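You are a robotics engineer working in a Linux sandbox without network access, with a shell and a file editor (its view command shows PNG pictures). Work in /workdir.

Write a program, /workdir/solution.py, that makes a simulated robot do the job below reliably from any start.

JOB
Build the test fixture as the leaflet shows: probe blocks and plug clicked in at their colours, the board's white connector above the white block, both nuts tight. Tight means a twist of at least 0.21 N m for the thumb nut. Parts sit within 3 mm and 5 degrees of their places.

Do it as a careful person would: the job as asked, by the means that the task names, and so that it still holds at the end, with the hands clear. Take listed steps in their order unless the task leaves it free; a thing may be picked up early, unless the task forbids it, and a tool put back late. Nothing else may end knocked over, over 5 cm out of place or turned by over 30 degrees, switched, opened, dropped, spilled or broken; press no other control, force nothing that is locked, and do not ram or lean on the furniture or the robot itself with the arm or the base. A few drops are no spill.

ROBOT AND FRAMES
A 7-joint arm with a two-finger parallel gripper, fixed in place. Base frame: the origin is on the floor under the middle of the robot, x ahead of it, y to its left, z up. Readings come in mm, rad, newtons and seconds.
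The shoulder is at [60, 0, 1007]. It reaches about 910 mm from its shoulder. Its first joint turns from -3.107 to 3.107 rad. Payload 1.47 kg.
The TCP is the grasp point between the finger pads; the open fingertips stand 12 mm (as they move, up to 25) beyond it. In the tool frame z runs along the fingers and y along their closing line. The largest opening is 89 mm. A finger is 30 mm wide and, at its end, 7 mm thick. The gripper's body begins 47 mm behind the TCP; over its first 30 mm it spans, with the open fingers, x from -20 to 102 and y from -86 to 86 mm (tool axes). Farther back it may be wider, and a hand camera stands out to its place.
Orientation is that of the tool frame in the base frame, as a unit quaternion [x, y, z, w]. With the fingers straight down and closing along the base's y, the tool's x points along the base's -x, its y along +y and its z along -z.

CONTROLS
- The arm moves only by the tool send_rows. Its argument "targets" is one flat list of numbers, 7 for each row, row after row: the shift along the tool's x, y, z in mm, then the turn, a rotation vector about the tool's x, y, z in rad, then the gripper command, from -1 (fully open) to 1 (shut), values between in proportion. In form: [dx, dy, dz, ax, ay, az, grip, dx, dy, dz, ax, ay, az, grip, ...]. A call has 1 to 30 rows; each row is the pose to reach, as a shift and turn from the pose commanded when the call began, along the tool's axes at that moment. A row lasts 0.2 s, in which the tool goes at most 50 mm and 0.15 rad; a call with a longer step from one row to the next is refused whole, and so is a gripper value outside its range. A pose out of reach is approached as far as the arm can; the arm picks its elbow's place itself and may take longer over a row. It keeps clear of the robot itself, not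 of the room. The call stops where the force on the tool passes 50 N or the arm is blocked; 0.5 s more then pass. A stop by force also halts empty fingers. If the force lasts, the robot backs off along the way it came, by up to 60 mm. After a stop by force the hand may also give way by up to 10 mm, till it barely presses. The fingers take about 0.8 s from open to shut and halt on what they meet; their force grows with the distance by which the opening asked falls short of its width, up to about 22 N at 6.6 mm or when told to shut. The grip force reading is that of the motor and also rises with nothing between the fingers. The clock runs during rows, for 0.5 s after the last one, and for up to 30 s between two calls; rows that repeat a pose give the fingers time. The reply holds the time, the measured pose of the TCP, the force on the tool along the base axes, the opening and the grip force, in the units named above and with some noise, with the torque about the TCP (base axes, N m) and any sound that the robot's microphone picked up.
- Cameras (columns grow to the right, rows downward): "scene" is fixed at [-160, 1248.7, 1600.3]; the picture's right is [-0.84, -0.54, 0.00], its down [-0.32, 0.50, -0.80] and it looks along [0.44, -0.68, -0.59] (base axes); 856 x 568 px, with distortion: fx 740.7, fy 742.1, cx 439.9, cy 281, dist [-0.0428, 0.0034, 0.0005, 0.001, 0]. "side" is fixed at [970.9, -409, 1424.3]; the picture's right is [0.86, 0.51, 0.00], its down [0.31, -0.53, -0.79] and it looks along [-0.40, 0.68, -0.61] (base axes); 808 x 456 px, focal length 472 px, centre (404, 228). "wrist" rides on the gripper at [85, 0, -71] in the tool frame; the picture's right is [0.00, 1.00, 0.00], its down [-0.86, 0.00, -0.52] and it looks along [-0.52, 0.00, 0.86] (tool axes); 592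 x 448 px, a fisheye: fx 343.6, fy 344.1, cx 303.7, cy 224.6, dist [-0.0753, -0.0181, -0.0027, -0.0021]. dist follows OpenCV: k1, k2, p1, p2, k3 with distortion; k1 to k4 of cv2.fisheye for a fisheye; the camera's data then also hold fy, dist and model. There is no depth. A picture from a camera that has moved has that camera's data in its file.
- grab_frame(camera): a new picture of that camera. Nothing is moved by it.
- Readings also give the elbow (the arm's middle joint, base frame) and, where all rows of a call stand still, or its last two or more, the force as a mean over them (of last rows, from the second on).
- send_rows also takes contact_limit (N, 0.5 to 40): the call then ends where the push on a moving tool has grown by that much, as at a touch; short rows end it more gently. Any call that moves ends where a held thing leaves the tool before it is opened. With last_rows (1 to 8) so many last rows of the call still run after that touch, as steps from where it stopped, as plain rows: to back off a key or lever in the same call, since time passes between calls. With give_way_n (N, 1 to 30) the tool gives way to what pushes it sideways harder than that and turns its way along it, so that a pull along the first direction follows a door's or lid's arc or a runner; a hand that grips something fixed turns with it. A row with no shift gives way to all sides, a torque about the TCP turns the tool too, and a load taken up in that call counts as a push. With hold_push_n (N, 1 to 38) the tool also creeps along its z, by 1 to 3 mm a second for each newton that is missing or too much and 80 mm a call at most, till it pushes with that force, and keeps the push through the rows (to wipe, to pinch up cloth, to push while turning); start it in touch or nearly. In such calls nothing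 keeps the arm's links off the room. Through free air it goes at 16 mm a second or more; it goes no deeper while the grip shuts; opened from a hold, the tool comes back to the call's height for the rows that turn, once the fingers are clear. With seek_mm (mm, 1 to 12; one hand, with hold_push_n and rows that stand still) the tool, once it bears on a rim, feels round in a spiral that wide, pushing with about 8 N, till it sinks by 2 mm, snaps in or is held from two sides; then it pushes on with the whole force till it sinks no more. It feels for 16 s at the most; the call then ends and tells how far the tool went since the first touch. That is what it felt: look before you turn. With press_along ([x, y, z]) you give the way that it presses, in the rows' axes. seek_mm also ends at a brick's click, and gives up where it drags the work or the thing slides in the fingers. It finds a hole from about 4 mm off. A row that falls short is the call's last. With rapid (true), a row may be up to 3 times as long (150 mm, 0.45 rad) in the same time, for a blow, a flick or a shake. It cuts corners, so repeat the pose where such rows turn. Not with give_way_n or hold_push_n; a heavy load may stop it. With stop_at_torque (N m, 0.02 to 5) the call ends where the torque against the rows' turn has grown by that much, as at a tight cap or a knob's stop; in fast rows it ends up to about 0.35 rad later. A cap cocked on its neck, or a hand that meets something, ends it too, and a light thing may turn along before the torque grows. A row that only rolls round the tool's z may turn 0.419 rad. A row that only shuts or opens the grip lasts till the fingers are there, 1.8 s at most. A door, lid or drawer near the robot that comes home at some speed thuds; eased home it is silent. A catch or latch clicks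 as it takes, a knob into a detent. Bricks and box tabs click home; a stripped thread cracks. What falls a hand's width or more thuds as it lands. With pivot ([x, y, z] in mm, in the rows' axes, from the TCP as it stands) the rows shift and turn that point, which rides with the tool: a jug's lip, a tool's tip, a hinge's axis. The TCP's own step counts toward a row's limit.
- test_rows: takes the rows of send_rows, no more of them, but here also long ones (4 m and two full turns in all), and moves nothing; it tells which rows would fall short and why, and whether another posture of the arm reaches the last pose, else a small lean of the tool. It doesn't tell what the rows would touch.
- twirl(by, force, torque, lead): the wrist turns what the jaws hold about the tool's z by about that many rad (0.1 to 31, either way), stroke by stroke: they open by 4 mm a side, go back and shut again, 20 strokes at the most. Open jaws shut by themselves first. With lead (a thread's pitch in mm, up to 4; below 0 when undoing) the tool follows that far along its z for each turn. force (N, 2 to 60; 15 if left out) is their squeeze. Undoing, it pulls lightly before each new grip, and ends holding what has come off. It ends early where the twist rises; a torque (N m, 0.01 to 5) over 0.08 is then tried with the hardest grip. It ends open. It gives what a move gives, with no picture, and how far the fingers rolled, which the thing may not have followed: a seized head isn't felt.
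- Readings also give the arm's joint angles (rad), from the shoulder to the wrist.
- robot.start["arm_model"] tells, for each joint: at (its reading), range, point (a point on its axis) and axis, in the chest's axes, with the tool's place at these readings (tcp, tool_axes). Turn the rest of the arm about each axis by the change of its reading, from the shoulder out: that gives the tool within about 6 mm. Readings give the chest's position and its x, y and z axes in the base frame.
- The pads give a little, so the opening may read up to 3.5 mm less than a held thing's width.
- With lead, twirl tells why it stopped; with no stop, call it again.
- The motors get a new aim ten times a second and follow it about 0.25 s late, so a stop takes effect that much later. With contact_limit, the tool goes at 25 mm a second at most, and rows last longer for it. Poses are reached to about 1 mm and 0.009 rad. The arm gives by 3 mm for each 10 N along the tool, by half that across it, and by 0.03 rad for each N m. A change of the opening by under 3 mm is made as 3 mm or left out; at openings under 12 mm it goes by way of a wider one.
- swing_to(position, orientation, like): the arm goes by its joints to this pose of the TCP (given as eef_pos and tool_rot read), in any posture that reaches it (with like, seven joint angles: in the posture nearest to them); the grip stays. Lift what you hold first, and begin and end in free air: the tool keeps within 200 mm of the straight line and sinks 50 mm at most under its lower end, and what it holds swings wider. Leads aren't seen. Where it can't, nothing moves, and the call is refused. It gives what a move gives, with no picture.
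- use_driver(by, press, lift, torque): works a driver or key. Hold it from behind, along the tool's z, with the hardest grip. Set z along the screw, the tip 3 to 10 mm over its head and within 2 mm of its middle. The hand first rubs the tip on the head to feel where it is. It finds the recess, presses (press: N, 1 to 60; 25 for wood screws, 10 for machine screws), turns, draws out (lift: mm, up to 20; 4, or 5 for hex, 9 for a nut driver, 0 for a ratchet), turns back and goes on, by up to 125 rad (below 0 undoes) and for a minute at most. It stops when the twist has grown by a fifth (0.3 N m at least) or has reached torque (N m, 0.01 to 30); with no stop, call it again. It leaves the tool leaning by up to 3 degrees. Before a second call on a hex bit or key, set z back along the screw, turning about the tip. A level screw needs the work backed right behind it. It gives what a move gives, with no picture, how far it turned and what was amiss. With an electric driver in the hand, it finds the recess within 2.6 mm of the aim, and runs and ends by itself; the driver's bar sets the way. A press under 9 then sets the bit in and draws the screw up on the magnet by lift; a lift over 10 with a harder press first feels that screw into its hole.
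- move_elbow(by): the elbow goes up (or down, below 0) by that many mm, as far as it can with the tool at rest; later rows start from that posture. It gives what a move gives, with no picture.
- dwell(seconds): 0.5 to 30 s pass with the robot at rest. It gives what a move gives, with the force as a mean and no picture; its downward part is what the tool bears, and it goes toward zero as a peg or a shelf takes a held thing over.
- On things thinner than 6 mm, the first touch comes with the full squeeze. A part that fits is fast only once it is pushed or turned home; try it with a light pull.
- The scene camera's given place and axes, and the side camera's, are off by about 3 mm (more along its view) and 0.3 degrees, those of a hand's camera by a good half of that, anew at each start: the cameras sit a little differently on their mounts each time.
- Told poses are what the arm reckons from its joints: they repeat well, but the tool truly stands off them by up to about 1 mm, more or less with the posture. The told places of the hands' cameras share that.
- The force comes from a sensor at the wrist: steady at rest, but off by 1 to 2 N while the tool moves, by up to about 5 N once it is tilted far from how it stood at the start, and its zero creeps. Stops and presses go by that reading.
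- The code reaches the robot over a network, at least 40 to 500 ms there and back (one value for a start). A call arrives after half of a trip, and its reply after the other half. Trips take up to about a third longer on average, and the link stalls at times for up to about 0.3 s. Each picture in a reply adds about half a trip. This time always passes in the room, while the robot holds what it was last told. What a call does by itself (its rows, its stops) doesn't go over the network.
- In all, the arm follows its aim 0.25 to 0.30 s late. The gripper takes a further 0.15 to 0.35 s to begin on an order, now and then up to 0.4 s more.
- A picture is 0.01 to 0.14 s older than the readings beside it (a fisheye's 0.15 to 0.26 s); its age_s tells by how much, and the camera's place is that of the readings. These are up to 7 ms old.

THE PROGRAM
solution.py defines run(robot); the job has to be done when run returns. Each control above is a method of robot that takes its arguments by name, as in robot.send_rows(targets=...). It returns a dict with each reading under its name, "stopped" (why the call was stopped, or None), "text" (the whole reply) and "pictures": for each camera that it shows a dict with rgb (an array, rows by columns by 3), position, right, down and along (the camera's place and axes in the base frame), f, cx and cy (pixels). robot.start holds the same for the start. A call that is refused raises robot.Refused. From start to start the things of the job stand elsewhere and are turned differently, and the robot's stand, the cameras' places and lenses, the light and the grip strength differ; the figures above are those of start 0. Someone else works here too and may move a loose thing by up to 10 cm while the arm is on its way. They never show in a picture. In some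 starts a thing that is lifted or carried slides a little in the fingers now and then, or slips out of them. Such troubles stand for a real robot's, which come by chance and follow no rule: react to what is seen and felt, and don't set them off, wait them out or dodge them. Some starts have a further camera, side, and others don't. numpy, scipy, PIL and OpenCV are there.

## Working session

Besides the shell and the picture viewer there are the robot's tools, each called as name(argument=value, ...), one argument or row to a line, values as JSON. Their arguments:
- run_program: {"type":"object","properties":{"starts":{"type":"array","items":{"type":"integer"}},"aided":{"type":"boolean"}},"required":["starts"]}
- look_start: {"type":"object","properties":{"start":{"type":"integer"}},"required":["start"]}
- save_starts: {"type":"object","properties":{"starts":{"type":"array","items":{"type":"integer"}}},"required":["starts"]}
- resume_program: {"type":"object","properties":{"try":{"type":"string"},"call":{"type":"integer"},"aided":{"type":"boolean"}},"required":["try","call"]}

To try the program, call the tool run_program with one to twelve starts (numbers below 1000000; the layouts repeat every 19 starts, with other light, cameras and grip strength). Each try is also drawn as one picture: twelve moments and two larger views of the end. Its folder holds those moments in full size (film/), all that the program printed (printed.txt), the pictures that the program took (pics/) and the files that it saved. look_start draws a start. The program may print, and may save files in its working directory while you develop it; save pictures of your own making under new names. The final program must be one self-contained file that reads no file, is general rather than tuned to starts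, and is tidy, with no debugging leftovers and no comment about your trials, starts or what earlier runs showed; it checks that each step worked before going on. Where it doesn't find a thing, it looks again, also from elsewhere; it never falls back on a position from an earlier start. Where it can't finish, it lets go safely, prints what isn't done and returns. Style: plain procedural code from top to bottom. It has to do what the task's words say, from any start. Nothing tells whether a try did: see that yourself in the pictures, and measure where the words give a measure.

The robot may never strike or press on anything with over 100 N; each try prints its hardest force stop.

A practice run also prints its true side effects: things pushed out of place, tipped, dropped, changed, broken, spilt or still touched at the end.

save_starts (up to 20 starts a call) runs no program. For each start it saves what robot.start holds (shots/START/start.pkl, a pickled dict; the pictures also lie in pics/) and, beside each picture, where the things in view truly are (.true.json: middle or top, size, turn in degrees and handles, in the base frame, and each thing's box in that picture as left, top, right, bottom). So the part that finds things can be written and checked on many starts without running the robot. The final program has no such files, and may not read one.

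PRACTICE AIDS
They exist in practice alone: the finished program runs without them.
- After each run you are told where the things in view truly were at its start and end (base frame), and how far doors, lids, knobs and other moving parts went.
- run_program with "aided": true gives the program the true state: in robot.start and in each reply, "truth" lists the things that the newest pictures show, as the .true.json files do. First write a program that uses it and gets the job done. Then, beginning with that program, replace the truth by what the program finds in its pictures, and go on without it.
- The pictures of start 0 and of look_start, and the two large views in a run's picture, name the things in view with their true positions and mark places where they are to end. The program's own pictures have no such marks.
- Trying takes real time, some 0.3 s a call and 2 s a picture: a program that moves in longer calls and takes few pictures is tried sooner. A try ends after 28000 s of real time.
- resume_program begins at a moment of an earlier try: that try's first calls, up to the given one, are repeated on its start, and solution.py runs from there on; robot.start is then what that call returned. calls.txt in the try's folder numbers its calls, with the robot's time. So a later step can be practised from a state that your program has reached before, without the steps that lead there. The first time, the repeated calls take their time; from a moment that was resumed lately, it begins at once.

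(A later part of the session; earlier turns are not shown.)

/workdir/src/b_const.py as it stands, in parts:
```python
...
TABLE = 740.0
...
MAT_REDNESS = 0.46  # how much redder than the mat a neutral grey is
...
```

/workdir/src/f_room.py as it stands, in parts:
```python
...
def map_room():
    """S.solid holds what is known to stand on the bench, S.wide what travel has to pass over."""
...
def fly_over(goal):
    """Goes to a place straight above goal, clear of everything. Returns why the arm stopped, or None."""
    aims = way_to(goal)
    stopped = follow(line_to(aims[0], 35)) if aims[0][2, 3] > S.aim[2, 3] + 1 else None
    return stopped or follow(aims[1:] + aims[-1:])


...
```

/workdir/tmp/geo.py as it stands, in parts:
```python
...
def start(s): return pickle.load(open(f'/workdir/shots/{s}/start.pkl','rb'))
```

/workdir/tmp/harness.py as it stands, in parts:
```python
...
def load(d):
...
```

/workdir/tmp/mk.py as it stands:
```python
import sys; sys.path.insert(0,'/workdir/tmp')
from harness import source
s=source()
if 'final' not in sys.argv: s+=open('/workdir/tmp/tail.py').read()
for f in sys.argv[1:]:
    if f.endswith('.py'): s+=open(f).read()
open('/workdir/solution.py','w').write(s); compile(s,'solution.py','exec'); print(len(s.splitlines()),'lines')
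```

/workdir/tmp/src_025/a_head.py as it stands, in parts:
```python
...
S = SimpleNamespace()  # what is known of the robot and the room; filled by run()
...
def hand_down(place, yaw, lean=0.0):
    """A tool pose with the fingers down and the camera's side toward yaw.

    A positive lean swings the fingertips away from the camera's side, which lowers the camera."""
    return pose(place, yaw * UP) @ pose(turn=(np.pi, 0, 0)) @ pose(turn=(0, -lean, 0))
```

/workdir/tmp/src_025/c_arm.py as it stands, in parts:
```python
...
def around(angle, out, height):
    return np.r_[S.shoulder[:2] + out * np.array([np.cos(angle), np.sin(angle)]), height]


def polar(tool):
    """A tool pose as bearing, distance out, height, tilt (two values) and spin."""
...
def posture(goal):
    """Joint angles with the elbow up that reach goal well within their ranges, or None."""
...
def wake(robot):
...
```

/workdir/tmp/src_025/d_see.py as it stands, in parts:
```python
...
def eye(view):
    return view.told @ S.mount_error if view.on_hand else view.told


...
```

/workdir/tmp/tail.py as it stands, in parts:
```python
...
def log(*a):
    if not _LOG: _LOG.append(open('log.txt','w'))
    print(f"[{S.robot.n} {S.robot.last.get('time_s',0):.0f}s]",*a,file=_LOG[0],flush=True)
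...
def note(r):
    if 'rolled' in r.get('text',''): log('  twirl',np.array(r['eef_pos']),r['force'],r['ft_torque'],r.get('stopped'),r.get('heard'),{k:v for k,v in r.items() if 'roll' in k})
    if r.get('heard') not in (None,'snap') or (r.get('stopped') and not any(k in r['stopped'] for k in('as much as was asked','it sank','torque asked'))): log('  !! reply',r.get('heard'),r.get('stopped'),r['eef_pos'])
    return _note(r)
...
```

```bash
cd /workdir && cat > tmp/exp1.py <<'E'

def _run(robot):
    wake(robot)
    S.mount_error,S.mat_tint=np.eye(4),np.array([4.6,-MAT_REDNESS,-0.05])
    S.base,S.leaflet,S.placed,S.leads=None,None,[],{}
    map_room()
    def show(t): log(t,S.joints,'elbow',np.array(S.robot.last['elbow']),polar(S.tool)[:3])
    def swing(goal,like):
        try:
            r=S.robot.swing_to(position=goal[:3,3].tolist(),orientation=Rotation.from_matrix(goal[:3,:3]).as_quat().tolist(),**({} if like is None else dict(like=list(map(float,like)))))
            note(r); S.aim=S.tool; log('swing like',like,'text',r['text'][:300].replace('\n',' | '))
        except S.robot.Refused as e: log('refused',e)
        show('after swing')
    show('start')
    g=hand_down(around(0,560,TABLE+300),0); swing(g,posture(g))
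    for a in range(0,136,15):
        g=hand_down(around(np.radians(a),450,TABLE+300),np.radians(a)); fly_over(g); show(f'a {a}')
    for a in range(120,-1,-30):
        g=hand_down(around(np.radians(a),450,TABLE+300),np.radians(a)); fly_over(g); show(f'a {a}')
    for a in (0,60,110):
        g=hand_down(around(np.radians(a),330,TABLE+300),np.radians(a)); fly_over(g); show(f'near a {a}')
    for a in (110,60,0):
        g=hand_down(around(np.radians(a),600,TABLE+300),np.radians(a)); fly_over(g); show(f'far a {a}')
        swing(g,posture(g))
    g=hand_down(around(0,480,TABLE+300),0); fly_over(g); show('upright')
    q=posture(g); q[0]-=2.5; q[2]+=2.5; swing(g,q)
    g=hand_down(around(0,380,TABLE+300),0); fly_over(g); show('in')
    g=hand_down(around(0,600,TABLE+300),0); fly_over(g); show('out')
    swing(g,posture(g))
    swing(g,posture(g))
E
python tmp/mk.py tmp/exp1.py
```

```text
1653 lines
```

run_program(
  starts=[140],
)

```text
start 140: the program ran to its end; ended at 61 s after 31 calls; force stops 0; side effects: none; picture: runs/031_start140/film.png
truly, at the start (base frame, mm): fixture base middle [300.0, 506.0, 805.0], turned 0.0 degrees; brown carrier plate middle [570.0, 485.0, 756.0], turned 0.0 degrees; sample board middle [539.0, 601.0, 758.0], turned 17.0 degrees; clear pressure plate middle [0.0, 740.0, 757.0], turned -92.0 degrees; short brass spacer middle [81.0, 497.0, 757.0], turned 145.0 degrees; long black spacer middle [-9.0, 376.0, 760.0], turned -134.0 degrees; locating pin middle [182.0, 390.0, 752.0], turned -162.0 degrees; short brass spacer middle [67.0, 590.0, 751.0], turned 47.0 degrees; long black spacer middle [-67.0, 560.0, 760.0], turned 71.0 degrees; locating pin middle [274.0, 664.0, 752.0], turned -180.0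 degrees; red probe block middle [-65.0, 328.0, 759.0], turned 22.0 degrees; yellow probe block middle [213.0, 317.0, 759.0], turned -119.0 degrees; blue probe block middle [54.0, 408.0, 759.0], turned 17.0 degrees; white probe block middle [30.0, 308.0, 759.0], turned -124.0 degrees; orange coding plug middle [535.0, 308.0, 753.0], turned 105.0 degrees; thumb nut middle [641.0, 354.0, 748.0], turned -46.0 degrees
truly, at the end (base frame, mm): fixture base middle [300.0, 506.0, 805.0], turned 0.0 degrees; brown carrier plate middle [570.0, 485.0, 756.0], turned 0.0 degrees; sample board middle [539.0, 601.0, 758.0], turned 17.0 degrees; clear pressure plate middle [0.0, 740.0, 757.0], turned -92.0 degrees; short brass spacer middle [81.0, 497.0, 757.0], turned 145.0 degrees; long black spacer middle [-9.0, 376.0, 760.0], turned -134.0 degrees; locating pin middle [182.0, 390.0, 752.0], turned -162.0 degrees; short brass spacer middle [67.0, 590.0, 751.0], turned 47.0 degrees; long black spacer middle [-67.0, 560.0, 760.0], turned 71.0 degrees; locating pin middle [274.0, 664.0, 752.0], turned -180.0 degrees; red probe block middle [-65.0, 328.0, 759.0], turned 22.0 degrees; yellow probe block middle [213.0, 317.0, 759.0], turned -119.0 degrees; blue probe block middle [54.0, 408.0, 759.0], turned 17.0 degrees; white probe block middle [30.0, 308.0, 759.0], turned -124.0 degrees; orange coding plug middle [535.0, 308.0, 753.0], turned 105.0 degrees; thumb nut middle [641.0, 354.0, 748.0], turned -46.0 degrees
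calls 31 pics 0 time 61.4 real 44
```

```bash
cd /workdir && cut -c1-420 runs/031_start140/log.txt
```

```text
[0 0s] start [ 1.38 -0.12  0.02  1.81  0.    1.46 -1.74] elbow [  61.9   15.9 1304.3] [   1.41  440.8  1095.2 ]
[1 4s] swing like [-0.    0.29  0.    1.47  0.    1.39 -0.  ] text time_s: 3.6 | eef_pos: [620.0, 0.2, 1040.2] | tool_rot: [1.0, -0.001, 0.001, -0.002] | force: [-0.1, 0.1, 0.3] | ft_torque: [-0.02, -0.02, 0.0] | width: 88.9 | gripper_force: 0.0 | joint angles: [0.009, 0.284, -0.01, 1.471, 0.005, 1.384, -0.002] | elbow: [193.1, 1.0, 1274.1] | chest position: [0.1, 0.1, 1007.0] | chest
[1 4s] after swing [ 0.01  0.28 -0.01  1.47  0.01  1.38 -0.  ] elbow [ 193.1    1.  1274.1] [   0.   559.9 1040.2]
[2 6s] a 0 [ 0.01 -0.1  -0.01  1.94 -0.01  1.3   0.01] elbow [  83.9   -0.1 1303.9] [  -0.   450.1 1039.7]
[3 7s] a 15 [ 0.14 -0.1   0.12  1.94  0.01  1.3  -0.01] elbow [  83.   10. 1304.] [   0.26  450.12 1039.6 ]
[4 9s] a 30 [ 0.26 -0.1   0.25  1.94  0.02  1.3  -0.02] elbow [  77.    18.1 1303.9] [   0.52  449.68 1039.3 ]
[5 10s] a 45 [ 0.39 -0.1   0.38  1.94  0.04  1.31 -0.03] elbow [  70.   25. 1303.] [   0.79  449.79 1039.3 ]
[6 12s] a 60 [ 0.51 -0.11  0.51  1.94  0.05  1.31 -0.04] elbow [  57.9   28.2 1302.8] [   1.05  448.9  1039.5 ]
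[7 13s] a 75 [ 0.64 -0.12  0.64  1.94  0.07  1.31 -0.06] elbow [  46.    28.9 1302.9] [   1.31  448.79 1039.2 ]
[8 15s] a 90 [ 0.76 -0.14  0.76  1.94  0.1   1.31 -0.08] elbow [  33.2   23.9 1302. ] [   1.57  449.3  1039.1 ]
[9 16s] a 105 [ 0.89 -0.16  0.88  1.94  0.13  1.31 -0.11] elbow [  18.9   14.1 1301.8] [   1.83  449.13 1039.6 ]
[10 19s] a 120 [ 2.82 -0.13 -0.68  1.94 -0.08  1.31  0.07] elbow [  67.9   32.1 1303.1] [   2.1   448.63 1039.6 ]
[11 20s] a 135 [ 2.82 -0.13 -0.68  1.94 -0.08  1.31  0.07] elbow [  67.    31.9 1303.1] [   2.1   449.22 1039.7 ]
[12 21s] a 120 [ 2.81 -0.13 -0.68  1.94 -0.09  1.31  0.07] elbow [  68.    32.1 1303. ] [   2.09  449.69 1040.8 ]
[13 24s] a 90 [ 2.44 -0.15 -0.81  1.94 -0.12  1.3   0.1 ] elbow [  92.1   23.1 1302.1] [   1.57  449.8  1040.  ]
[14 26s] a 60 [ 2.2  -0.23 -1.05  1.94 -0.21  1.32  0.17] elbow [ 121.9   -6.9 1298.1] [   1.05  448.66 1039.9 ]
[15 29s] a 30 [ 1.9  -0.35 -1.2   1.93 -0.33  1.35  0.28] elbow [ 132.9  -63.  1288.9] [   0.52  448.87 1039.6 ]
[16 31s] a 0 [ 1.5  -0.48 -1.25  1.92 -0.46  1.41  0.37] elbow [ 102.1 -124.9 1274. ] [  -0.   449.2 1039. ]
[17 33s] near a 0 [ 1.11 -0.83 -0.78  2.27 -0.55  1.53  0.55] elbow [   9.  -187.1 1232.9] [  -0.   329.4 1039.7]
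[18 35s] near a 60 [ 1.73 -0.61 -0.52  2.3  -0.29  1.4   0.29] elbow [ 105.8 -125.2 1272.9] [   1.05  329.34 1040.1 ]
[19 38s] near a 110 [ 2.17 -0.52 -0.2   2.31 -0.1   1.35  0.1 ] elbow [ 126.   -77.9 1285.9] [   1.92  329.88 1040.2 ]
[20 40s] far a 110 [ 2.05  0.46 -0.18  1.23  0.08  1.46 -0.04] elbow [ -11.7  160.1 1247.1] [   1.92  599.93 1039.7 ]
[21 41s] swing like [ 1.92  0.45  0.    1.23  0.    1.46 -0.  ] text time_s: 41.0 | eef_pos: [-144.9, 563.6, 1040.1] | tool_rot: [0.574, 0.819, 0.0, -0.001] | force: [-0.2, 0.0, 0.3] | ft_torque: [0.01, -0.04, 0.01] | width: 88.9 | gripper_force: 0.2 | joint angles: [1.89, 0.449, 0.042, 1.236, -0.017, 1.457, 0.01] | elbow: [3.0, 164.8, 1248.0] | chest position: [0.1, 0.1, 1007.0] | ches
[21 41s] after swing [ 1.89  0.45  0.04  1.24 -0.02  1.46  0.01] elbow [   3.   164.8 1248. ] [   1.92  599.63 1040.1 ]
[22 45s] far a 60 [ 1.23  0.47 -0.26  1.22  0.12  1.47 -0.07] elbow [ 133.2  163.1 1244.9] [   1.05  601.   1040.9 ]
[23 46s] swing like [ 1.05  0.45  0.    1.23  0.    1.46 -0.  ] text time_s: 45.9 | eef_pos: [360.2, 519.7, 1040.1] | tool_rot: [0.866, 0.501, 0.0, 0.0] | force: [-0.1, -0.2, 0.2] | ft_torque: [0.04, -0.03, 0.01] | width: 88.9 | gripper_force: 0.1 | joint angles: [1.052, 0.454, -0.007, 1.227, 0.002, 1.461, -0.003] | elbow: [147.0, 152.1, 1247.1] | chest position: [0.1, 0.1, 1007.0] | ch
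[23 46s] after swing [ 1.05  0.45 -0.01  1.23  0.    1.46 -0.  ] elbow [ 147.   152.1 1247.1] [   1.05  600.04 1040.1 ]
[24 50s] far a 0 [ 0.28  0.47 -0.41  1.23  0.18  1.47 -0.1 ] elbow [ 234.9   28.9 1246. ] [  -0.   599.1 1040.6]
[25 51s] swing like [-0.    0.45  0.    1.23  0.    1.46 -0.  ] text time_s: 51.1 | eef_pos: [660.7, 0.5, 1040.4] | tool_rot: [1.0, -0.001, 0.0, 0.002] | force: [-0.1, 0.0, 0.3] | ft_torque: [-0.01, -0.02, 0.0] | width: 88.9 | gripper_force: 0.1 | joint angles: [0.005, 0.456, -0.005, 1.223, -0.002, 1.464, 0.003] | elbow: [236.0, 0.8, 1247.0] | chest position: [0.1, 0.1, 1007.0] | chest 
[25 51s] after swing [ 0.01  0.46 -0.01  1.22 -0.    1.46  0.  ] elbow [ 236.     0.8 1247. ] [   0.   600.6 1040.4]
[26 53s] upright [ 0.    0.   -0.01  1.83  0.01  1.31 -0.  ] elbow [ 112.9   -0.1 1299.9] [  -0.   479.5 1040. ]
[27 56s] swing like [-2.5   0.    2.5   1.83  0.    1.31 -0.  ] text time_s: 56.0 | eef_pos: [540.3, 0.4, 1040.9] | tool_rot: [1.0, -0.001, 0.0, -0.002] | force: [-0.2, 0.4, 0.1] | ft_torque: [-0.07, -0.03, 0.0] | width: 88.9 | gripper_force: 0.1 | joint angles: [0.005, 0.003, -0.005, 1.826, 0.005, 1.314, 0.0] | elbow: [112.9, -0.1, 1299.9] | chest position: [0.1, 0.1, 1007.0] | chest a
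[27 56s] after swing [ 0.01  0.   -0.01  1.83  0.01  1.31  0.  ] elbow [ 112.9   -0.1 1299.9] [   0.   480.2 1040.9]
[28 58s] in [ 0.01 -0.34 -0.01  2.17 -0.    1.3   0.  ] elbow [  11.9    0.2 1300.9] [  -0.   379.8 1039.9]
[29 60s] out [ 0.    0.45 -0.01  1.24  0.    1.45  0.  ] elbow [ 235.    -0.1 1247.9] [   0.   600.2 1039. ]
[30 60s] swing like [-0.    0.45  0.    1.23  0.    1.46 -0.  ] text time_s: 60.4 | eef_pos: [659.9, 0.1, 1040.7] | tool_rot: [1.0, -0.001, 0.002, 0.0] | force: [-0.5, 0.4, 0.1] | ft_torque: [-0.05, -0.09, 0.0] | width: 88.9 | gripper_force: 0.2 | joint angles: [0.003, 0.449, -0.005, 1.234, 0.002, 1.456, 0.0] | elbow: [233.9, 0.0, 1248.1] | chest position: [0.1, 0.1, 1007.0] | chest axe
[30 60s] after swing [ 0.    0.45 -0.01  1.23  0.    1.46  0.  ] elbow [ 233.9    0.  1248.1] [   0.   599.8 1040.7]
[31 61s] swing like [-0.    0.45  0.    1.23  0.    1.46 -0.  ] text time_s: 61.4 | eef_pos: [659.9, 0.1, 1040.5] | tool_rot: [1.0, -0.001, 0.002, 0.0] | force: [-0.4, 0.3, 0.0] | ft_torque: [-0.04, -0.07, 0.0] | width: 88.9 | gripper_force: 0.1 | joint angles: [0.003, 0.449, -0.005, 1.234, 0.002, 1.456, 0.0] | elbow: [233.9, 0.0, 1248.1] | chest position: [0.1, 0.1, 1007.0] | chest axe
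[31 61s] after swing [ 0.    0.45 -0.01  1.23  0.    1.46  0.  ] elbow [ 233.9    0.  1248.1] [   0.   599.8 1040.5]
```

View /workdir/runs/031_start140/film.png

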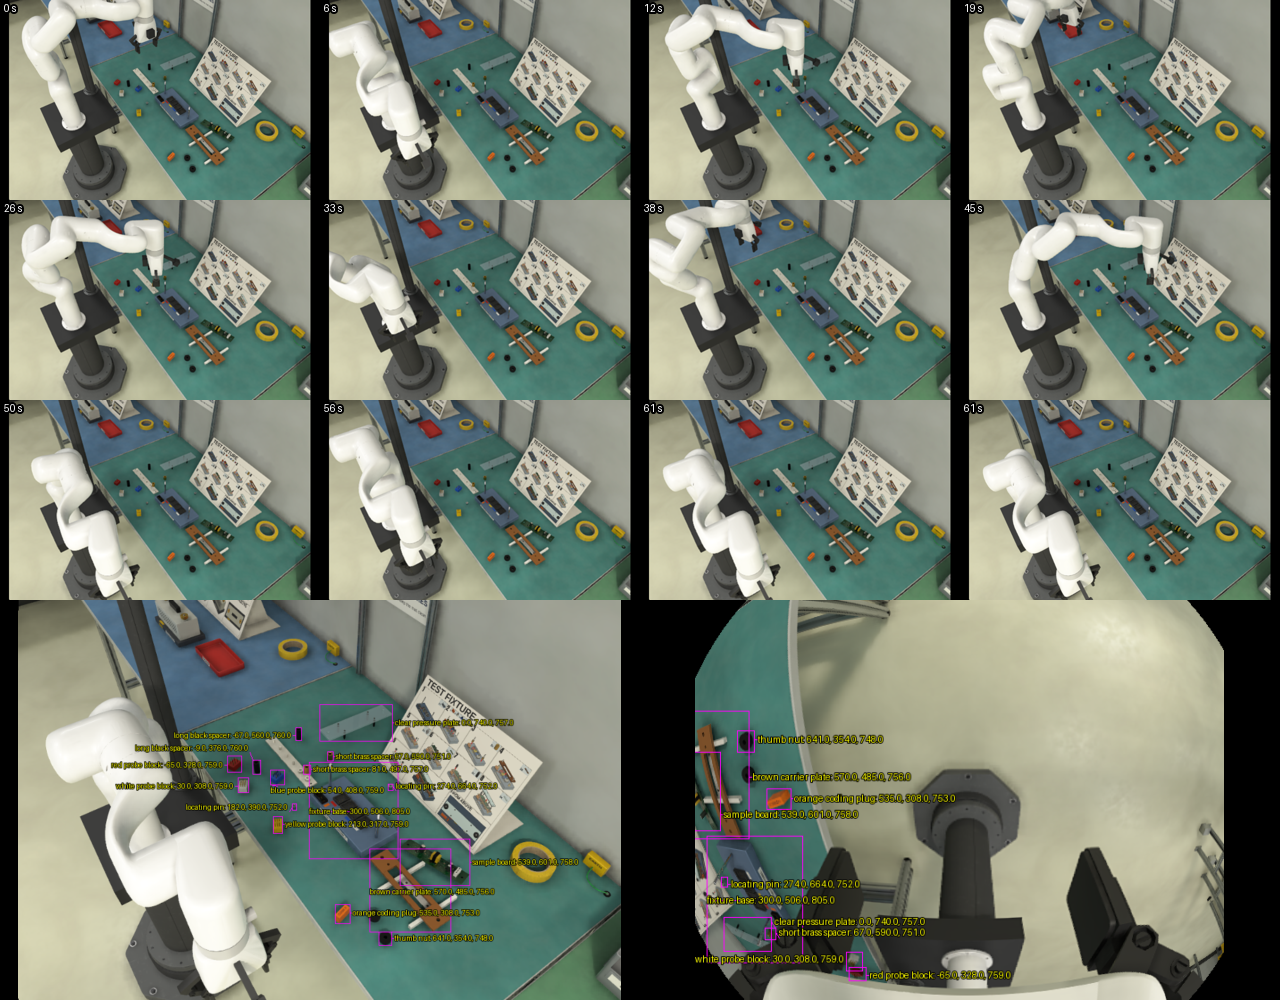

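```bash
cd /workdir && cat > tmp/exp1.py <<'E'

def _run(robot):
    wake(robot)
    S.mount_error,S.mat_tint=np.eye(4),np.array([4.6,-MAT_REDNESS,-0.05])
    S.base,S.leaflet,S.placed,S.leads=None,None,[],{}
    map_room()
    def show(t): log(t,S.joints,'elbow',np.array(S.robot.last['elbow']),polar(S.tool)[:3])
    def swing(goal,like):
        try:
            r=S.robot.swing_to(position=goal[:3,3].tolist(),orientation=Rotation.from_matrix(goal[:3,:3]).as_quat().tolist(),**({} if like is None else dict(like=list(map(float,like)))))
            note(r); S.aim=S.tool; log('swing like',like,'stopped',r['stopped'],r['text'].split('\n')[-1][:200])
        except S.robot.Refused as e: log('refused',e)
        show('after swing')
    def at(r,z=300,h=0.6): return hand_down(around(h,r,TABLE+z),h)
    def flip():
        fly_over(at(600)); q=posture(at(600)); q[0]-=0.6; q[2]+=0.9; swing(at(600),q)
        fly_over(at(330)); show('in'); note(S.robot.move_elbow(by=250)); show('elbow up')
    def out(r):
        fly_over(at(r)); show('out'); note(S.robot.move_elbow(by=250)); show('elbow up')
    show('start')
    swing(at(600),posture(at(600)))
    log('--- A: swing from near to far'); flip(); swing(at(600),posture(at(600))); out(650)
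    log('--- B: swing at far'); flip(); out(600); swing(at(600),posture(at(600))); out(650)
    log('--- C: swing from near to 540'); flip(); swing(at(540),posture(at(540))); out(650)
    log('--- D: swing at near'); flip(); swing(at(330),posture(at(330))); out(650)
    log('--- E: swing at 530'); flip(); out(530); swing(at(530),posture(at(530))); out(650)
    log('--- F: swing from far to near'); flip(); out(600); swing(at(380),posture(at(380))); out(650)
E
python tmp/mk.py tmp/exp1.py
```

```text
1650 lines
```

run_program(
  starts=[140],
)

```text
start 140: the program ran to its end; ended at 77 s after 49 calls; force stops 0; side effects: none; picture: runs/032_start140/film.png
truly, at the start (base frame, mm): fixture base middle [300.0, 506.0, 805.0], turned 0.0 degrees; brown carrier plate middle [570.0, 485.0, 756.0], turned 0.0 degrees; sample board middle [539.0, 601.0, 758.0], turned 17.0 degrees; clear pressure plate middle [0.0, 740.0, 757.0], turned -92.0 degrees; short brass spacer middle [81.0, 497.0, 757.0], turned 145.0 degrees; long black spacer middle [-9.0, 376.0, 760.0], turned -134.0 degrees; locating pin middle [182.0, 390.0, 752.0], turned -162.0 degrees; short brass spacer middle [67.0, 590.0, 751.0], turned 47.0 degrees; long black spacer middle [-67.0, 560.0, 760.0], turned 71.0 degrees; locating pin middle [274.0, 664.0, 752.0], turned -180.0 degrees; red probe block middle [-65.0, 328.0, 759.0], turned 22.0 degrees; yellow probe block middle [213.0, 317.0, 759.0], turned -119.0 degrees; blue probe block middle [54.0, 408.0, 759.0], turned 17.0 degrees; white probe block middle [30.0, 308.0, 759.0], turned -124.0 degrees; orange coding plug middle [535.0, 308.0, 753.0], turned 105.0 degrees; thumb nut middle [641.0, 354.0, 748.0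], turned -46.0 degrees
truly, at the end (base frame, mm): fixture base middle [300.0, 506.0, 805.0], turned 0.0 degrees; brown carrier plate middle [570.0, 485.0, 756.0], turned 0.0 degrees; sample board middle [539.0, 601.0, 758.0], turned 17.0 degrees; clear pressure plate middle [0.0, 740.0, 757.0], turned -92.0 degrees; short brass spacer middle [81.0, 497.0, 757.0], turned 145.0 degrees; long black spacer middle [-9.0, 376.0, 760.0], turned -134.0 degrees; locating pin middle [182.0, 390.0, 752.0], turned -162.0 degrees; short brass spacer middle [67.0, 590.0, 751.0], turned 47.0 degrees; long black spacer middle [-67.0, 560.0, 760.0], turned 71.0 degrees; locating pin middle [274.0, 664.0, 752.0], turned -180.0 degrees; red probe block middle [-65.0, 328.0, 759.0], turned 22.0 degrees; yellow probe block middle [213.0, 317.0, 759.0], turned -119.0 degrees; blue probe block middle [54.0, 408.0, 759.0], turned 17.0 degrees; white probe block middle [30.0, 308.0, 759.0], turned -124.0 degrees; orange coding plug middle [535.0, 308.0, 753.0], turned 105.0 degrees; thumb nut middle [641.0, 354.0, 748.0], turned -46.0 degrees
calls 49 pics 0 time 76.5 real 59
```

```bash
cd /workdir && cut -c1-260 runs/032_start140/log.txt
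```

```text
[0 0s] start [ 1.38 -0.12  0.02  1.81  0.    1.46 -1.74] elbow [  61.9   15.9 1304.3] [   1.41  440.8  1095.2 ]
[1 3s] swing like [ 0.6   0.45  0.    1.23  0.    1.46 -0.  ] stopped None chest axes: [[1.0, -0.0001, 0.0], [0.0001, 1.0, 0.0], [0.0, 0.0, 1.0]]
[1 3s] after swing [ 0.6   0.46  0.    1.22  0.    1.47 -0.  ] elbow [ 206.1   99.  1247.1] [   0.6   600.17 1039.9 ]
[1 3s] --- A: swing from near to far
[3 6s] swing like [-0.    0.45  0.9   1.23  0.    1.46 -0.  ] stopped None chest axes: [[1.0, 0.0, 0.0], [0.0, 1.0, 0.0], [0.0, 0.0, 1.0]]
[3 6s] after swing [ 0.15  0.53  0.68  1.22 -0.33  1.5   0.18] elbow [ 237.   60. 1239.] [   0.6   600.01 1039.8 ]
[4 8s] in [-0.05 -0.6   0.5   2.3   0.28  1.39 -0.27] elbow [ -66.    31.1 1274.9] [   0.6   329.69 1040.1 ]
[5 9s] elbow up [ 0.05 -0.57  0.43  2.3   0.23  1.38 -0.23] elbow [ -58.9   16.  1278.9] [   0.6   330.19 1040.1 ]
[6 11s] swing like [ 0.6   0.45  0.    1.23  0.    1.46 -0.  ] stopped None chest axes: [[1.0, 0.0001, 0.0], [-0.0001, 1.0, 0.0], [0.0, 0.0, 1.0]]
[6 11s] after swing [ 0.59  0.46  0.01  1.23  0.    1.46 -0.  ] elbow [ 206.1   99.1 1247. ] [   0.6   600.17 1039.7 ]
[7 12s] out [ 0.6   0.74  0.01  0.77 -0.01  1.63  0.  ] elbow [ 255.   133.2 1189. ] [   0.6   649.85 1040.  ]
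[8 13s] elbow up [ 0.6   0.73  0.01  0.78 -0.01  1.63  0.  ] elbow [ 254.1  132.9 1189.2] [   0.6   649.74 1040.4 ]
[8 13s] --- B: swing at far
[10 16s] swing like [-0.    0.45  0.9   1.23  0.    1.46 -0.  ] stopped None chest axes: [[1.0, 0.0, 0.0], [0.0, 1.0, 0.0], [0.0, 0.0, 1.0]]
[10 16s] after swing [ 0.15  0.53  0.67  1.22 -0.33  1.5   0.18] elbow [ 237.1   60.8 1238.9] [   0.6   600.23 1040.  ]
[11 18s] in [-0.04 -0.6   0.49  2.3   0.28  1.39 -0.28] elbow [ -65.9   30.1 1275. ] [   0.6   329.56 1039.5 ]
[12 19s] elbow up [ 0.07 -0.57  0.41  2.3   0.22  1.37 -0.22] elbow [ -58.    12.2 1279.9] [   0.6  329.7 1039.3]
[13 22s] out [ 0.22  0.5   0.56  1.22 -0.26  1.48  0.14] elbow [ 229.9   65.9 1241.9] [   0.6   600.29 1040.  ]
[14 23s] elbow up [ 0.47  0.45  0.18  1.23 -0.07  1.46  0.04] elbow [ 211.    87.9 1248. ] [   0.6   599.92 1040.1 ]
[15 24s] swing like [ 0.6   0.45  0.    1.23  0.    1.46 -0.  ] stopped None chest axes: [[1.0, 0.0, 0.0], [0.0, 1.0, 0.0], [0.0, 0.0, 1.0]]
[15 24s] after swing [ 0.57  0.45  0.04  1.23 -0.01  1.46  0.01] elbow [ 206.    96.3 1248.2] [   0.6   600.09 1040.2 ]
[16 25s] out [ 0.59  0.75  0.04  0.75 -0.03  1.64  0.01] elbow [ 257.2  132.9 1186. ] [   0.6   649.91 1039.7 ]
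[17 26s] elbow up [ 0.59  0.75  0.04  0.76 -0.03  1.64  0.01] elbow [ 257.2  132.9 1186. ] [   0.6   649.79 1039.9 ]
[17 26s] --- C: swing from near to 540
[19 29s] swing like [-0.    0.45  0.9   1.23  0.    1.46 -0.  ] stopped None chest axes: [[1.0, 0.0, 0.0], [0.0, 1.0, 0.0], [0.0, 0.0, 1.0]]
[19 29s] after swing [ 0.16  0.53  0.66  1.22 -0.32  1.5   0.17] elbow [ 236.1   61.1 1239. ] [   0.6   599.98 1039.6 ]
[20 31s] in [-0.04 -0.59  0.48  2.3   0.27  1.39 -0.27] elbow [ -65.    28.9 1275.9] [   0.6   329.77 1039.9 ]
[21 32s] elbow up [ 0.07 -0.56  0.41  2.3   0.22  1.37 -0.22] elbow [ -57.    12.  1279.9] [   0.6   330.18 1039.7 ]
[22 34s] swing like [ 0.6   0.21  0.    1.57  0.    1.36 -0.  ] stopped None chest axes: [[1.0, 0.0001, 0.0], [-0.0001, 1.0, 0.0], [0.0, 0.0, 1.0]]
[22 34s] after swing [ 0.61  0.21 -0.01  1.57  0.01  1.36 -0.  ] elbow [ 153.8   65.  1282. ] [   0.6  540.  1039.7]
[23 36s] out [ 0.61  0.74 -0.01  0.77 -0.    1.63 -0.01] elbow [ 254.3  134.1 1188.1] [   0.6   649.95 1040.4 ]
[24 37s] elbow up [ 0.61  0.74 -0.01  0.77 -0.    1.63 -0.01] elbow [ 254.3  134.1 1188.1] [   0.6   649.95 1040.1 ]
[24 37s] --- D: swing at near
[26 40s] swing like [-0.    0.45  0.9   1.23  0.    1.46 -0.  ] stopped None chest axes: [[1.0, 0.0, 0.0], [0.0, 1.0, 0.0], [0.0, 0.0, 1.0]]
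[26 40s] after swing [ 0.15  0.53  0.67  1.22 -0.32  1.5   0.18] elbow [ 235.8   59.9 1239.1] [   0.6   600.04 1039.8 ]
[27 42s] in [-0.04 -0.59  0.49  2.3   0.27  1.39 -0.27] elbow [ -65.1   29.9 1276.1] [   0.6   329.71 1040.3 ]
[28 43s] elbow up [ 0.07 -0.56  0.41  2.3   0.22  1.37 -0.22] elbow [ -57.1   13.  1280.1] [   0.6   330.21 1040.3 ]
[29 44s] swing like [ 0.6  -0.51  0.    2.31  0.    1.34 -0.  ] stopped None chest axes: [[1.0, 0.0, 0.0], [0.0, 1.0, 0.0], [0.0, 0.0, 1.0]]
[29 44s] after swing [ 0.58 -0.51  0.01  2.31  0.    1.34 -0.  ] elbow [ -21.2  -53.  1288. ] [   0.6   330.21 1039.5 ]
[30 47s] out [ 0.58  0.74  0.04  0.76 -0.03  1.64  0.01] elbow [ 256.9  131.9 1187. ] [   0.6   649.67 1040.5 ]
[31 48s] elbow up [ 0.58  0.74  0.04  0.76 -0.03  1.64  0.01] elbow [ 256.9  131.9 1187. ] [   0.6   649.67 1040.3 ]
[31 48s] --- E: swing at 530
[33 51s] swing like [-0.    0.45  0.9   1.23  0.    1.46 -0.  ] stopped None chest axes: [[1.0, 0.0, 0.0], [0.0, 1.0, 0.0], [0.0, 0.0, 1.0]]
[33 51s] after swing [ 0.15  0.53  0.67  1.22 -0.32  1.5   0.17] elbow [ 235.9   59.9 1238.8] [   0.6   599.72 1039.7 ]
[34 53s] in [-0.04 -0.59  0.49  2.3   0.27  1.39 -0.27] elbow [ -65.    30.  1275.9] [   0.6   330.02 1040.  ]
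[35 54s] elbow up [ 0.05 -0.57  0.42  2.3   0.23  1.38 -0.23] elbow [ -58.1   15.1 1280.1] [   0.6   330.27 1040.  ]
[36 56s] out [ 0.06  0.21  0.61  1.61 -0.12  1.36  0.09] elbow [ 161.7   37.  1284. ] [   0.6   530.54 1040.  ]
[37 57s] elbow up [ 0.06  0.21  0.61  1.61 -0.12  1.36  0.09] elbow [ 160.9   35.9 1284.1] [   0.6   530.07 1040.1 ]
[38 58s] swing like [ 0.6   0.18  0.    1.62  0.    1.35 -0.  ] stopped None chest axes: [[1.0, 0.0, 0.0], [0.0, 1.0, 0.0], [0.0, 0.0, 1.0]]
[38 58s] after swing [ 0.58  0.18  0.02  1.61  0.    1.35 -0.  ] elbow [ 145.1   57.9 1286. ] [   0.6   529.64 1040.4 ]
[39 60s] out [ 0.59  0.76  0.02  0.74 -0.02  1.64  0.01] elbow [ 258.1  133.9 1183.9] [   0.6   650.59 1039.8 ]
[40 61s] elbow up [ 0.59  0.75  0.02  0.74 -0.02  1.64  0.01] elbow [ 258.   133.8 1185. ] [   0.6   650.54 1039.7 ]
[40 61s] --- F: swing from far to near
[42 64s] swing like [-0.    0.45  0.9   1.23  0.    1.46 -0.  ] stopped None chest axes: [[1.0, 0.0, 0.0], [0.0, 1.0, 0.0], [0.0, 0.0, 1.0]]
[42 64s] after swing [ 0.16  0.53  0.66  1.21 -0.32  1.5   0.17] elbow [ 237.1   60.9 1239. ] [   0.6  600.  1040.5]
[43 66s] in [-0.04 -0.6   0.49  2.31  0.28  1.38 -0.27] elbow [ -65.9   29.1 1275.2] [   0.6  330.2 1038.5]
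[44 67s] elbow up [ 0.07 -0.57  0.41  2.31  0.23  1.36 -0.21] elbow [ -59.1   11.8 1280. ] [   0.6  330.2 1038.3]
[45 70s] out [ 0.21  0.5   0.57  1.24 -0.26  1.47  0.15] elbow [ 229.1   65.1 1243. ] [   0.6   599.85 1039.6 ]
[46 71s] elbow up [ 0.46  0.45  0.2   1.24 -0.09  1.45  0.06] elbow [ 210.8   87.  1247.7] [   0.6   599.57 1039.6 ]
[47 73s] swing like [ 0.6  -0.34  0.    2.17  0.    1.31 -0.  ] stopped None chest axes: [[1.0, 0.0, 0.0], [0.0, 1.0, 0.0], [0.0, 0.0, 1.0]]
[47 73s] after swing [ 0.59 -0.34  0.01  2.17 -0.    1.3   0.  ] elbow [  20.   -26.9 1301. ] [   0.6   379.95 1039.9 ]
[48 76s] out [ 0.59  0.75  0.02  0.75 -0.01  1.64  0.  ] elbow [ 258.1  133.1 1184.9] [   0.6   650.59 1039.2 ]
[49 76s] elbow up [ 0.59  0.75  0.02  0.76 -0.01  1.64  0.  ] elbow [ 256.9  133.1 1185.9] [   0.6   650.46 1039.3 ]
```

```bash
cd /workdir && python - <<'E'
import pickle,numpy as np,glob
np.set_printoptions(suppress=True,precision=2,linewidth=160)
for d in sorted(glob.glob('runs/02[359]_start*')):
    try: m=pickle.load(open(d+'/meta.pkl','rb'))
    except Exception as e: continue
    q=np.array([x['r']['joint angles'] for x in m])
    bad=np.where(np.abs(q[:,2])>1.3)[0]
    print(d,len(m),'bad',len(bad),bad[:12])
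    if len(bad) and bad[-1]>3:
        k=[b for b in bad if b>2][0]
        for i in range(max(0,k-2),min(k+3,len(m))):
            p=np.array(m[i]['r']['eef_pos']); print('    ',i,m[i]['tag'],q[i],'bearing',round(np.degrees(np.arctan2(p[1],p[0]-60))),'r',round(np.hypot(p[0]-60,p[1])),'z',p[2])
E
```

```text
runs/023_start106 97 bad 0 []
runs/023_start107 98 bad 0 []
runs/023_start109 52 bad 0 []
runs/023_start110 244 bad 0 []
runs/023_start111 100 bad 0 []
runs/023_start112 126 bad 0 []
runs/023_start113 95 bad 0 []
runs/023_start97 92 bad 0 []
runs/023_start98 100 bad 0 []
runs/023_start99 91 bad 0 []
runs/029_start133 112 bad 0 []
runs/029_start134 94 bad 0 []
runs/029_start135 107 bad 0 []
runs/029_start136 94 bad 0 []
runs/029_start138 96 bad 0 []
runs/029_start139 98 bad 0 []
runs/029_start140 214 bad 37 [177 178 179 180 181 182 183 184 185 186 187 188]
     175 survey [ 0.38  0.09 -0.03  1.93  0.01  0.58 -0.01] bearing 20 r 614 z 1044.7
     176 hover pin [ 1.74  0.71  0.31  1.51 -0.24  0.96  1.22] bearing 113 r 623 z 813.2
     177 look pin [ 0.28  0.52  2.01  2.48 -0.87  0.7   0.77] bearing 129 r 445 z 924.1
     178 look pin [ 0.11  0.67  1.92  2.47 -0.94  0.75  0.53] bearing 115 r 446 z 923.5
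     179 survey [ 0.11  0.67  1.92  2.47 -0.94  0.75  0.53] bearing 115 r 446 z 923.5
runs/029_start141 95 bad 0 []
runs/029_start142 95 bad 0 []
runs/029_start148 64 bad 0 []
```

```bash
cd /workdir && python - <<'E'
import json,glob,numpy as np,pickle
rows=[]
for d in sorted(glob.glob('shots/*'),key=lambda d:int(d.split('/')[-1])):
    T={}
    for f in glob.glob(d+'/**/*.true.json',recursive=True):
        j=json.load(open(f))
        for t in (j if isinstance(j,list) else j.get('things',[])):
            c=t.get('centre') or t.get('middle') or t.get('top')
            if c is not None: T[(t['name'],round(c[0]),round(c[1]))]=c
    if not T: continue
    P=np.array(list(T.values())); b=np.degrees(np.arctan2(P[:,1],P[:,0]-60)); r=np.hypot(P[:,0]-60,P[:,1])
    s=pickle.load(open(d+'/start.pkl','rb'))
    print(d,len(P),'bearing',round(b.min()),round(b.max()),'r',round(r.min()),round(r.max()),'q',np.round(s['joint angles'],1))
E
```

```text
shots/0 16 bearing -3 79 r 395 794 q [ 1.5  1.1 -2.1  2.1  0.9  1.7  2.4]
shots/1 16 bearing -10 81 r 319 741 q [ 0.8 -0.2 -0.2  1.9 -0.   1.4 -2.5]
shots/2 16 bearing 1 87 r 334 750 q [ 0.6 -0.1  0.   1.9  0.   1.3 -2.5]
shots/3 16 bearing -63 29 r 293 764 q [-1.8 -0.8  1.1  2.1  0.7  1.5  2.3]
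shots/4 16 bearing -14 70 r 320 833 q [ 1.2 -0.7 -0.6  2.3 -0.4  1.5 -2.4]
shots/5 16 bearing -53 41 r 233 693 q [-0.6 -0.1  0.   1.8  0.   1.4  2.6]
shots/6 16 bearing -49 46 r 215 619 q [ 1.  -0.3  0.   2.1  0.   1.3 -2.2]
shots/7 16 bearing 31 111 r 309 769 q [ 1.2 -0.6 -0.6  2.1 -0.3  1.5 -2.4]
shots/8 16 bearing -58 49 r 233 652 q [ 0.9 -0.7 -0.7  2.2 -0.4  1.5 -2.7]
shots/9 16 bearing 4 83 r 425 805 q [ 0.8  0.   0.   1.6 -0.   1.4 -2.3]
shots/10 16 bearing -62 39 r 240 687 q [ 1.3 -0.8 -0.9  2.  -0.6  1.7 -2.6]
shots/11 16 bearing -6 74 r 416 748 q [ 1.4 -0.8 -0.7  2.1 -0.5  1.7 -2.3]
shots/12 16 bearing 9 92 r 366 771 q [ 0.8 -0.2 -0.1  1.9 -0.   1.4 -2.4]
shots/13 16 bearing -68 34 r 247 687 q [ 1.2 -0.6 -0.7  2.1 -0.4  1.5 -2.5]
shots/14 16 bearing -56 44 r 257 672 q [-1.6 -0.8  1.   1.9  0.7  1.7  2.4]
shots/15 16 bearing 9 84 r 373 822 q [ 1.7 -0.   0.   1.8  0.   1.4 -1.4]
shots/16 16 bearing -1 88 r 392 706 q [ 1.3 -0.3 -0.7  2.1 -0.2  1.3 -2.5]
shots/17 16 bearing -3 82 r 317 725 q [ 0.8 -0.4  0.   2.3  0.   1.2 -2.4]
shots/18 16 bearing -49 47 r 281 635 q [-0.9 -0.5  0.   2.4  0.   1.3  2.2]
shots/19 16 bearing -3 79 r 395 794 q [ 0.7  0.   0.   1.8  0.   1.3 -2.4]
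shots/20 16 bearing -10 81 r 319 741 q [ 1.2 -0.9 -0.8  2.1 -0.6  1.8 -2.6]
shots/24 16 bearing -53 41 r 233 693 q [-0.8 -0.2  0.2  2.   0.1  1.4  2.6]
shots/27 16 bearing -58 49 r 233 652 q [ 1.3 -0.8 -1.1  2.2 -0.7  1.4 -2.6]
shots/38 16 bearing -3 79 r 395 794 q [ 1.5 -0.7 -1.   2.1 -0.6  1.5 -2.5]
shots/57 16 bearing -3 79 r 395 794 q [ 0.7 -0.2  0.   1.9  0.   1.4 -2.4]
```

```bash
cd /workdir && python - <<'E'
s=open('tmp/exp1.py').read()
s=s[:s.index('    def flip():')]+'''    def flip():
        fly_over(at(620,200,1.97)); show('f1')
        fly_over(hand_down(around(2.25,445,924),2.13,-0.35)); show('f2'); note(S.robot.move_elbow(by=250)); show('elbow up')
        fly_over(hand_down(around(0.9,350,1050),0.9,-0.45)); show('in'); note(S.robot.move_elbow(by=250)); show('elbow up')
    def out(r):
        fly_over(at(r)); show('out'); note(S.robot.move_elbow(by=250)); show('elbow up')
    show('start')
    swing(at(600),posture(at(600)))
    log('--- A: swing from near to far'); flip(); swing(at(600),posture(at(600))); out(650)
    log('--- B: swing at far'); flip(); out(600); swing(at(600),posture(at(600))); out(650)
    log('--- D: swing at near'); flip(); fly_over(at(380)); swing(at(380),posture(at(380))); out(650)
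    log('--- E: swing at 530'); flip(); out(530); swing(at(530),posture(at(530))); out(650)
    log('--- F: swing from far to near'); flip(); out(600); swing(at(380),posture(at(380))); out(650)
'''
open('tmp/exp1.py','w').write(s)
E
python tmp/mk.py tmp/exp1.py
```

```text
1650 lines
```

run_program(
  starts=[140],
)

```text
start 140: the program ran to its end; ended at 123 s after 48 calls; force stops 0; side effects: none; picture: runs/033_start140/film.png
truly, at the start (base frame, mm): fixture base middle [300.0, 506.0, 805.0], turned 0.0 degrees; brown carrier plate middle [570.0, 485.0, 756.0], turned 0.0 degrees; sample board middle [539.0, 601.0, 758.0], turned 17.0 degrees; clear pressure plate middle [0.0, 740.0, 757.0], turned -92.0 degrees; short brass spacer middle [81.0, 497.0, 757.0], turned 145.0 degrees; long black spacer middle [-9.0, 376.0, 760.0], turned -134.0 degrees; locating pin middle [182.0, 390.0, 752.0], turned -162.0 degrees; short brass spacer middle [67.0, 590.0, 751.0], turned 47.0 degrees; long black spacer middle [-67.0, 560.0, 760.0], turned 71.0 degrees; locating pin middle [274.0, 664.0, 752.0], turned -180.0 degrees; red probe block middle [-65.0, 328.0, 759.0], turned 22.0 degrees; yellow probe block middle [213.0, 317.0, 759.0], turned -119.0 degrees; blue probe block middle [54.0, 408.0, 759.0], turned 17.0 degrees; white probe block middle [30.0, 308.0, 759.0], turned -124.0 degrees; orange coding plug middle [535.0, 308.0, 753.0], turned 105.0 degrees; thumb nut middle [641.0, 354.0, 748.0], turned -46.0 degrees
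truly, at the end (base frame, mm): fixture base middle [300.0, 506.0, 805.0], turned 0.0 degrees; brown carrier plate middle [570.0, 485.0, 756.0], turned 0.0 degrees; sample board middle [539.0, 601.0, 758.0], turned 17.0 degrees; clear pressure plate middle [0.0, 740.0, 757.0], turned -92.0 degrees; short brass spacer middle [81.0, 497.0, 757.0], turned 145.0 degrees; long black spacer middle [-9.0, 376.0, 760.0], turned -134.0 degrees; locating pin middle [182.0, 390.0, 752.0], turned -162.0 degrees; short brass spacer middle [67.0, 590.0, 751.0], turned 47.0 degrees; long black spacer middle [-67.0, 560.0, 760.0], turned 71.0 degrees; locating pin middle [274.0, 664.0, 752.0], turned -180.0 degrees; red probe block middle [-65.0, 328.0, 759.0], turned 22.0 degrees; yellow probe block middle [213.0, 317.0, 759.0], turned -119.0 degrees; blue probe block middle [54.0, 408.0, 759.0], turned 17.0 degrees; white probe block middle [30.0, 308.0, 759.0], turned -124.0 degrees; orange coding plug middle [535.0, 308.0, 753.0], turned 105.0 degrees; thumb nut middle [641.0, 354.0, 748.0], turned -46.0 degrees
calls 48 pics 0 time 122.7 real 72
```

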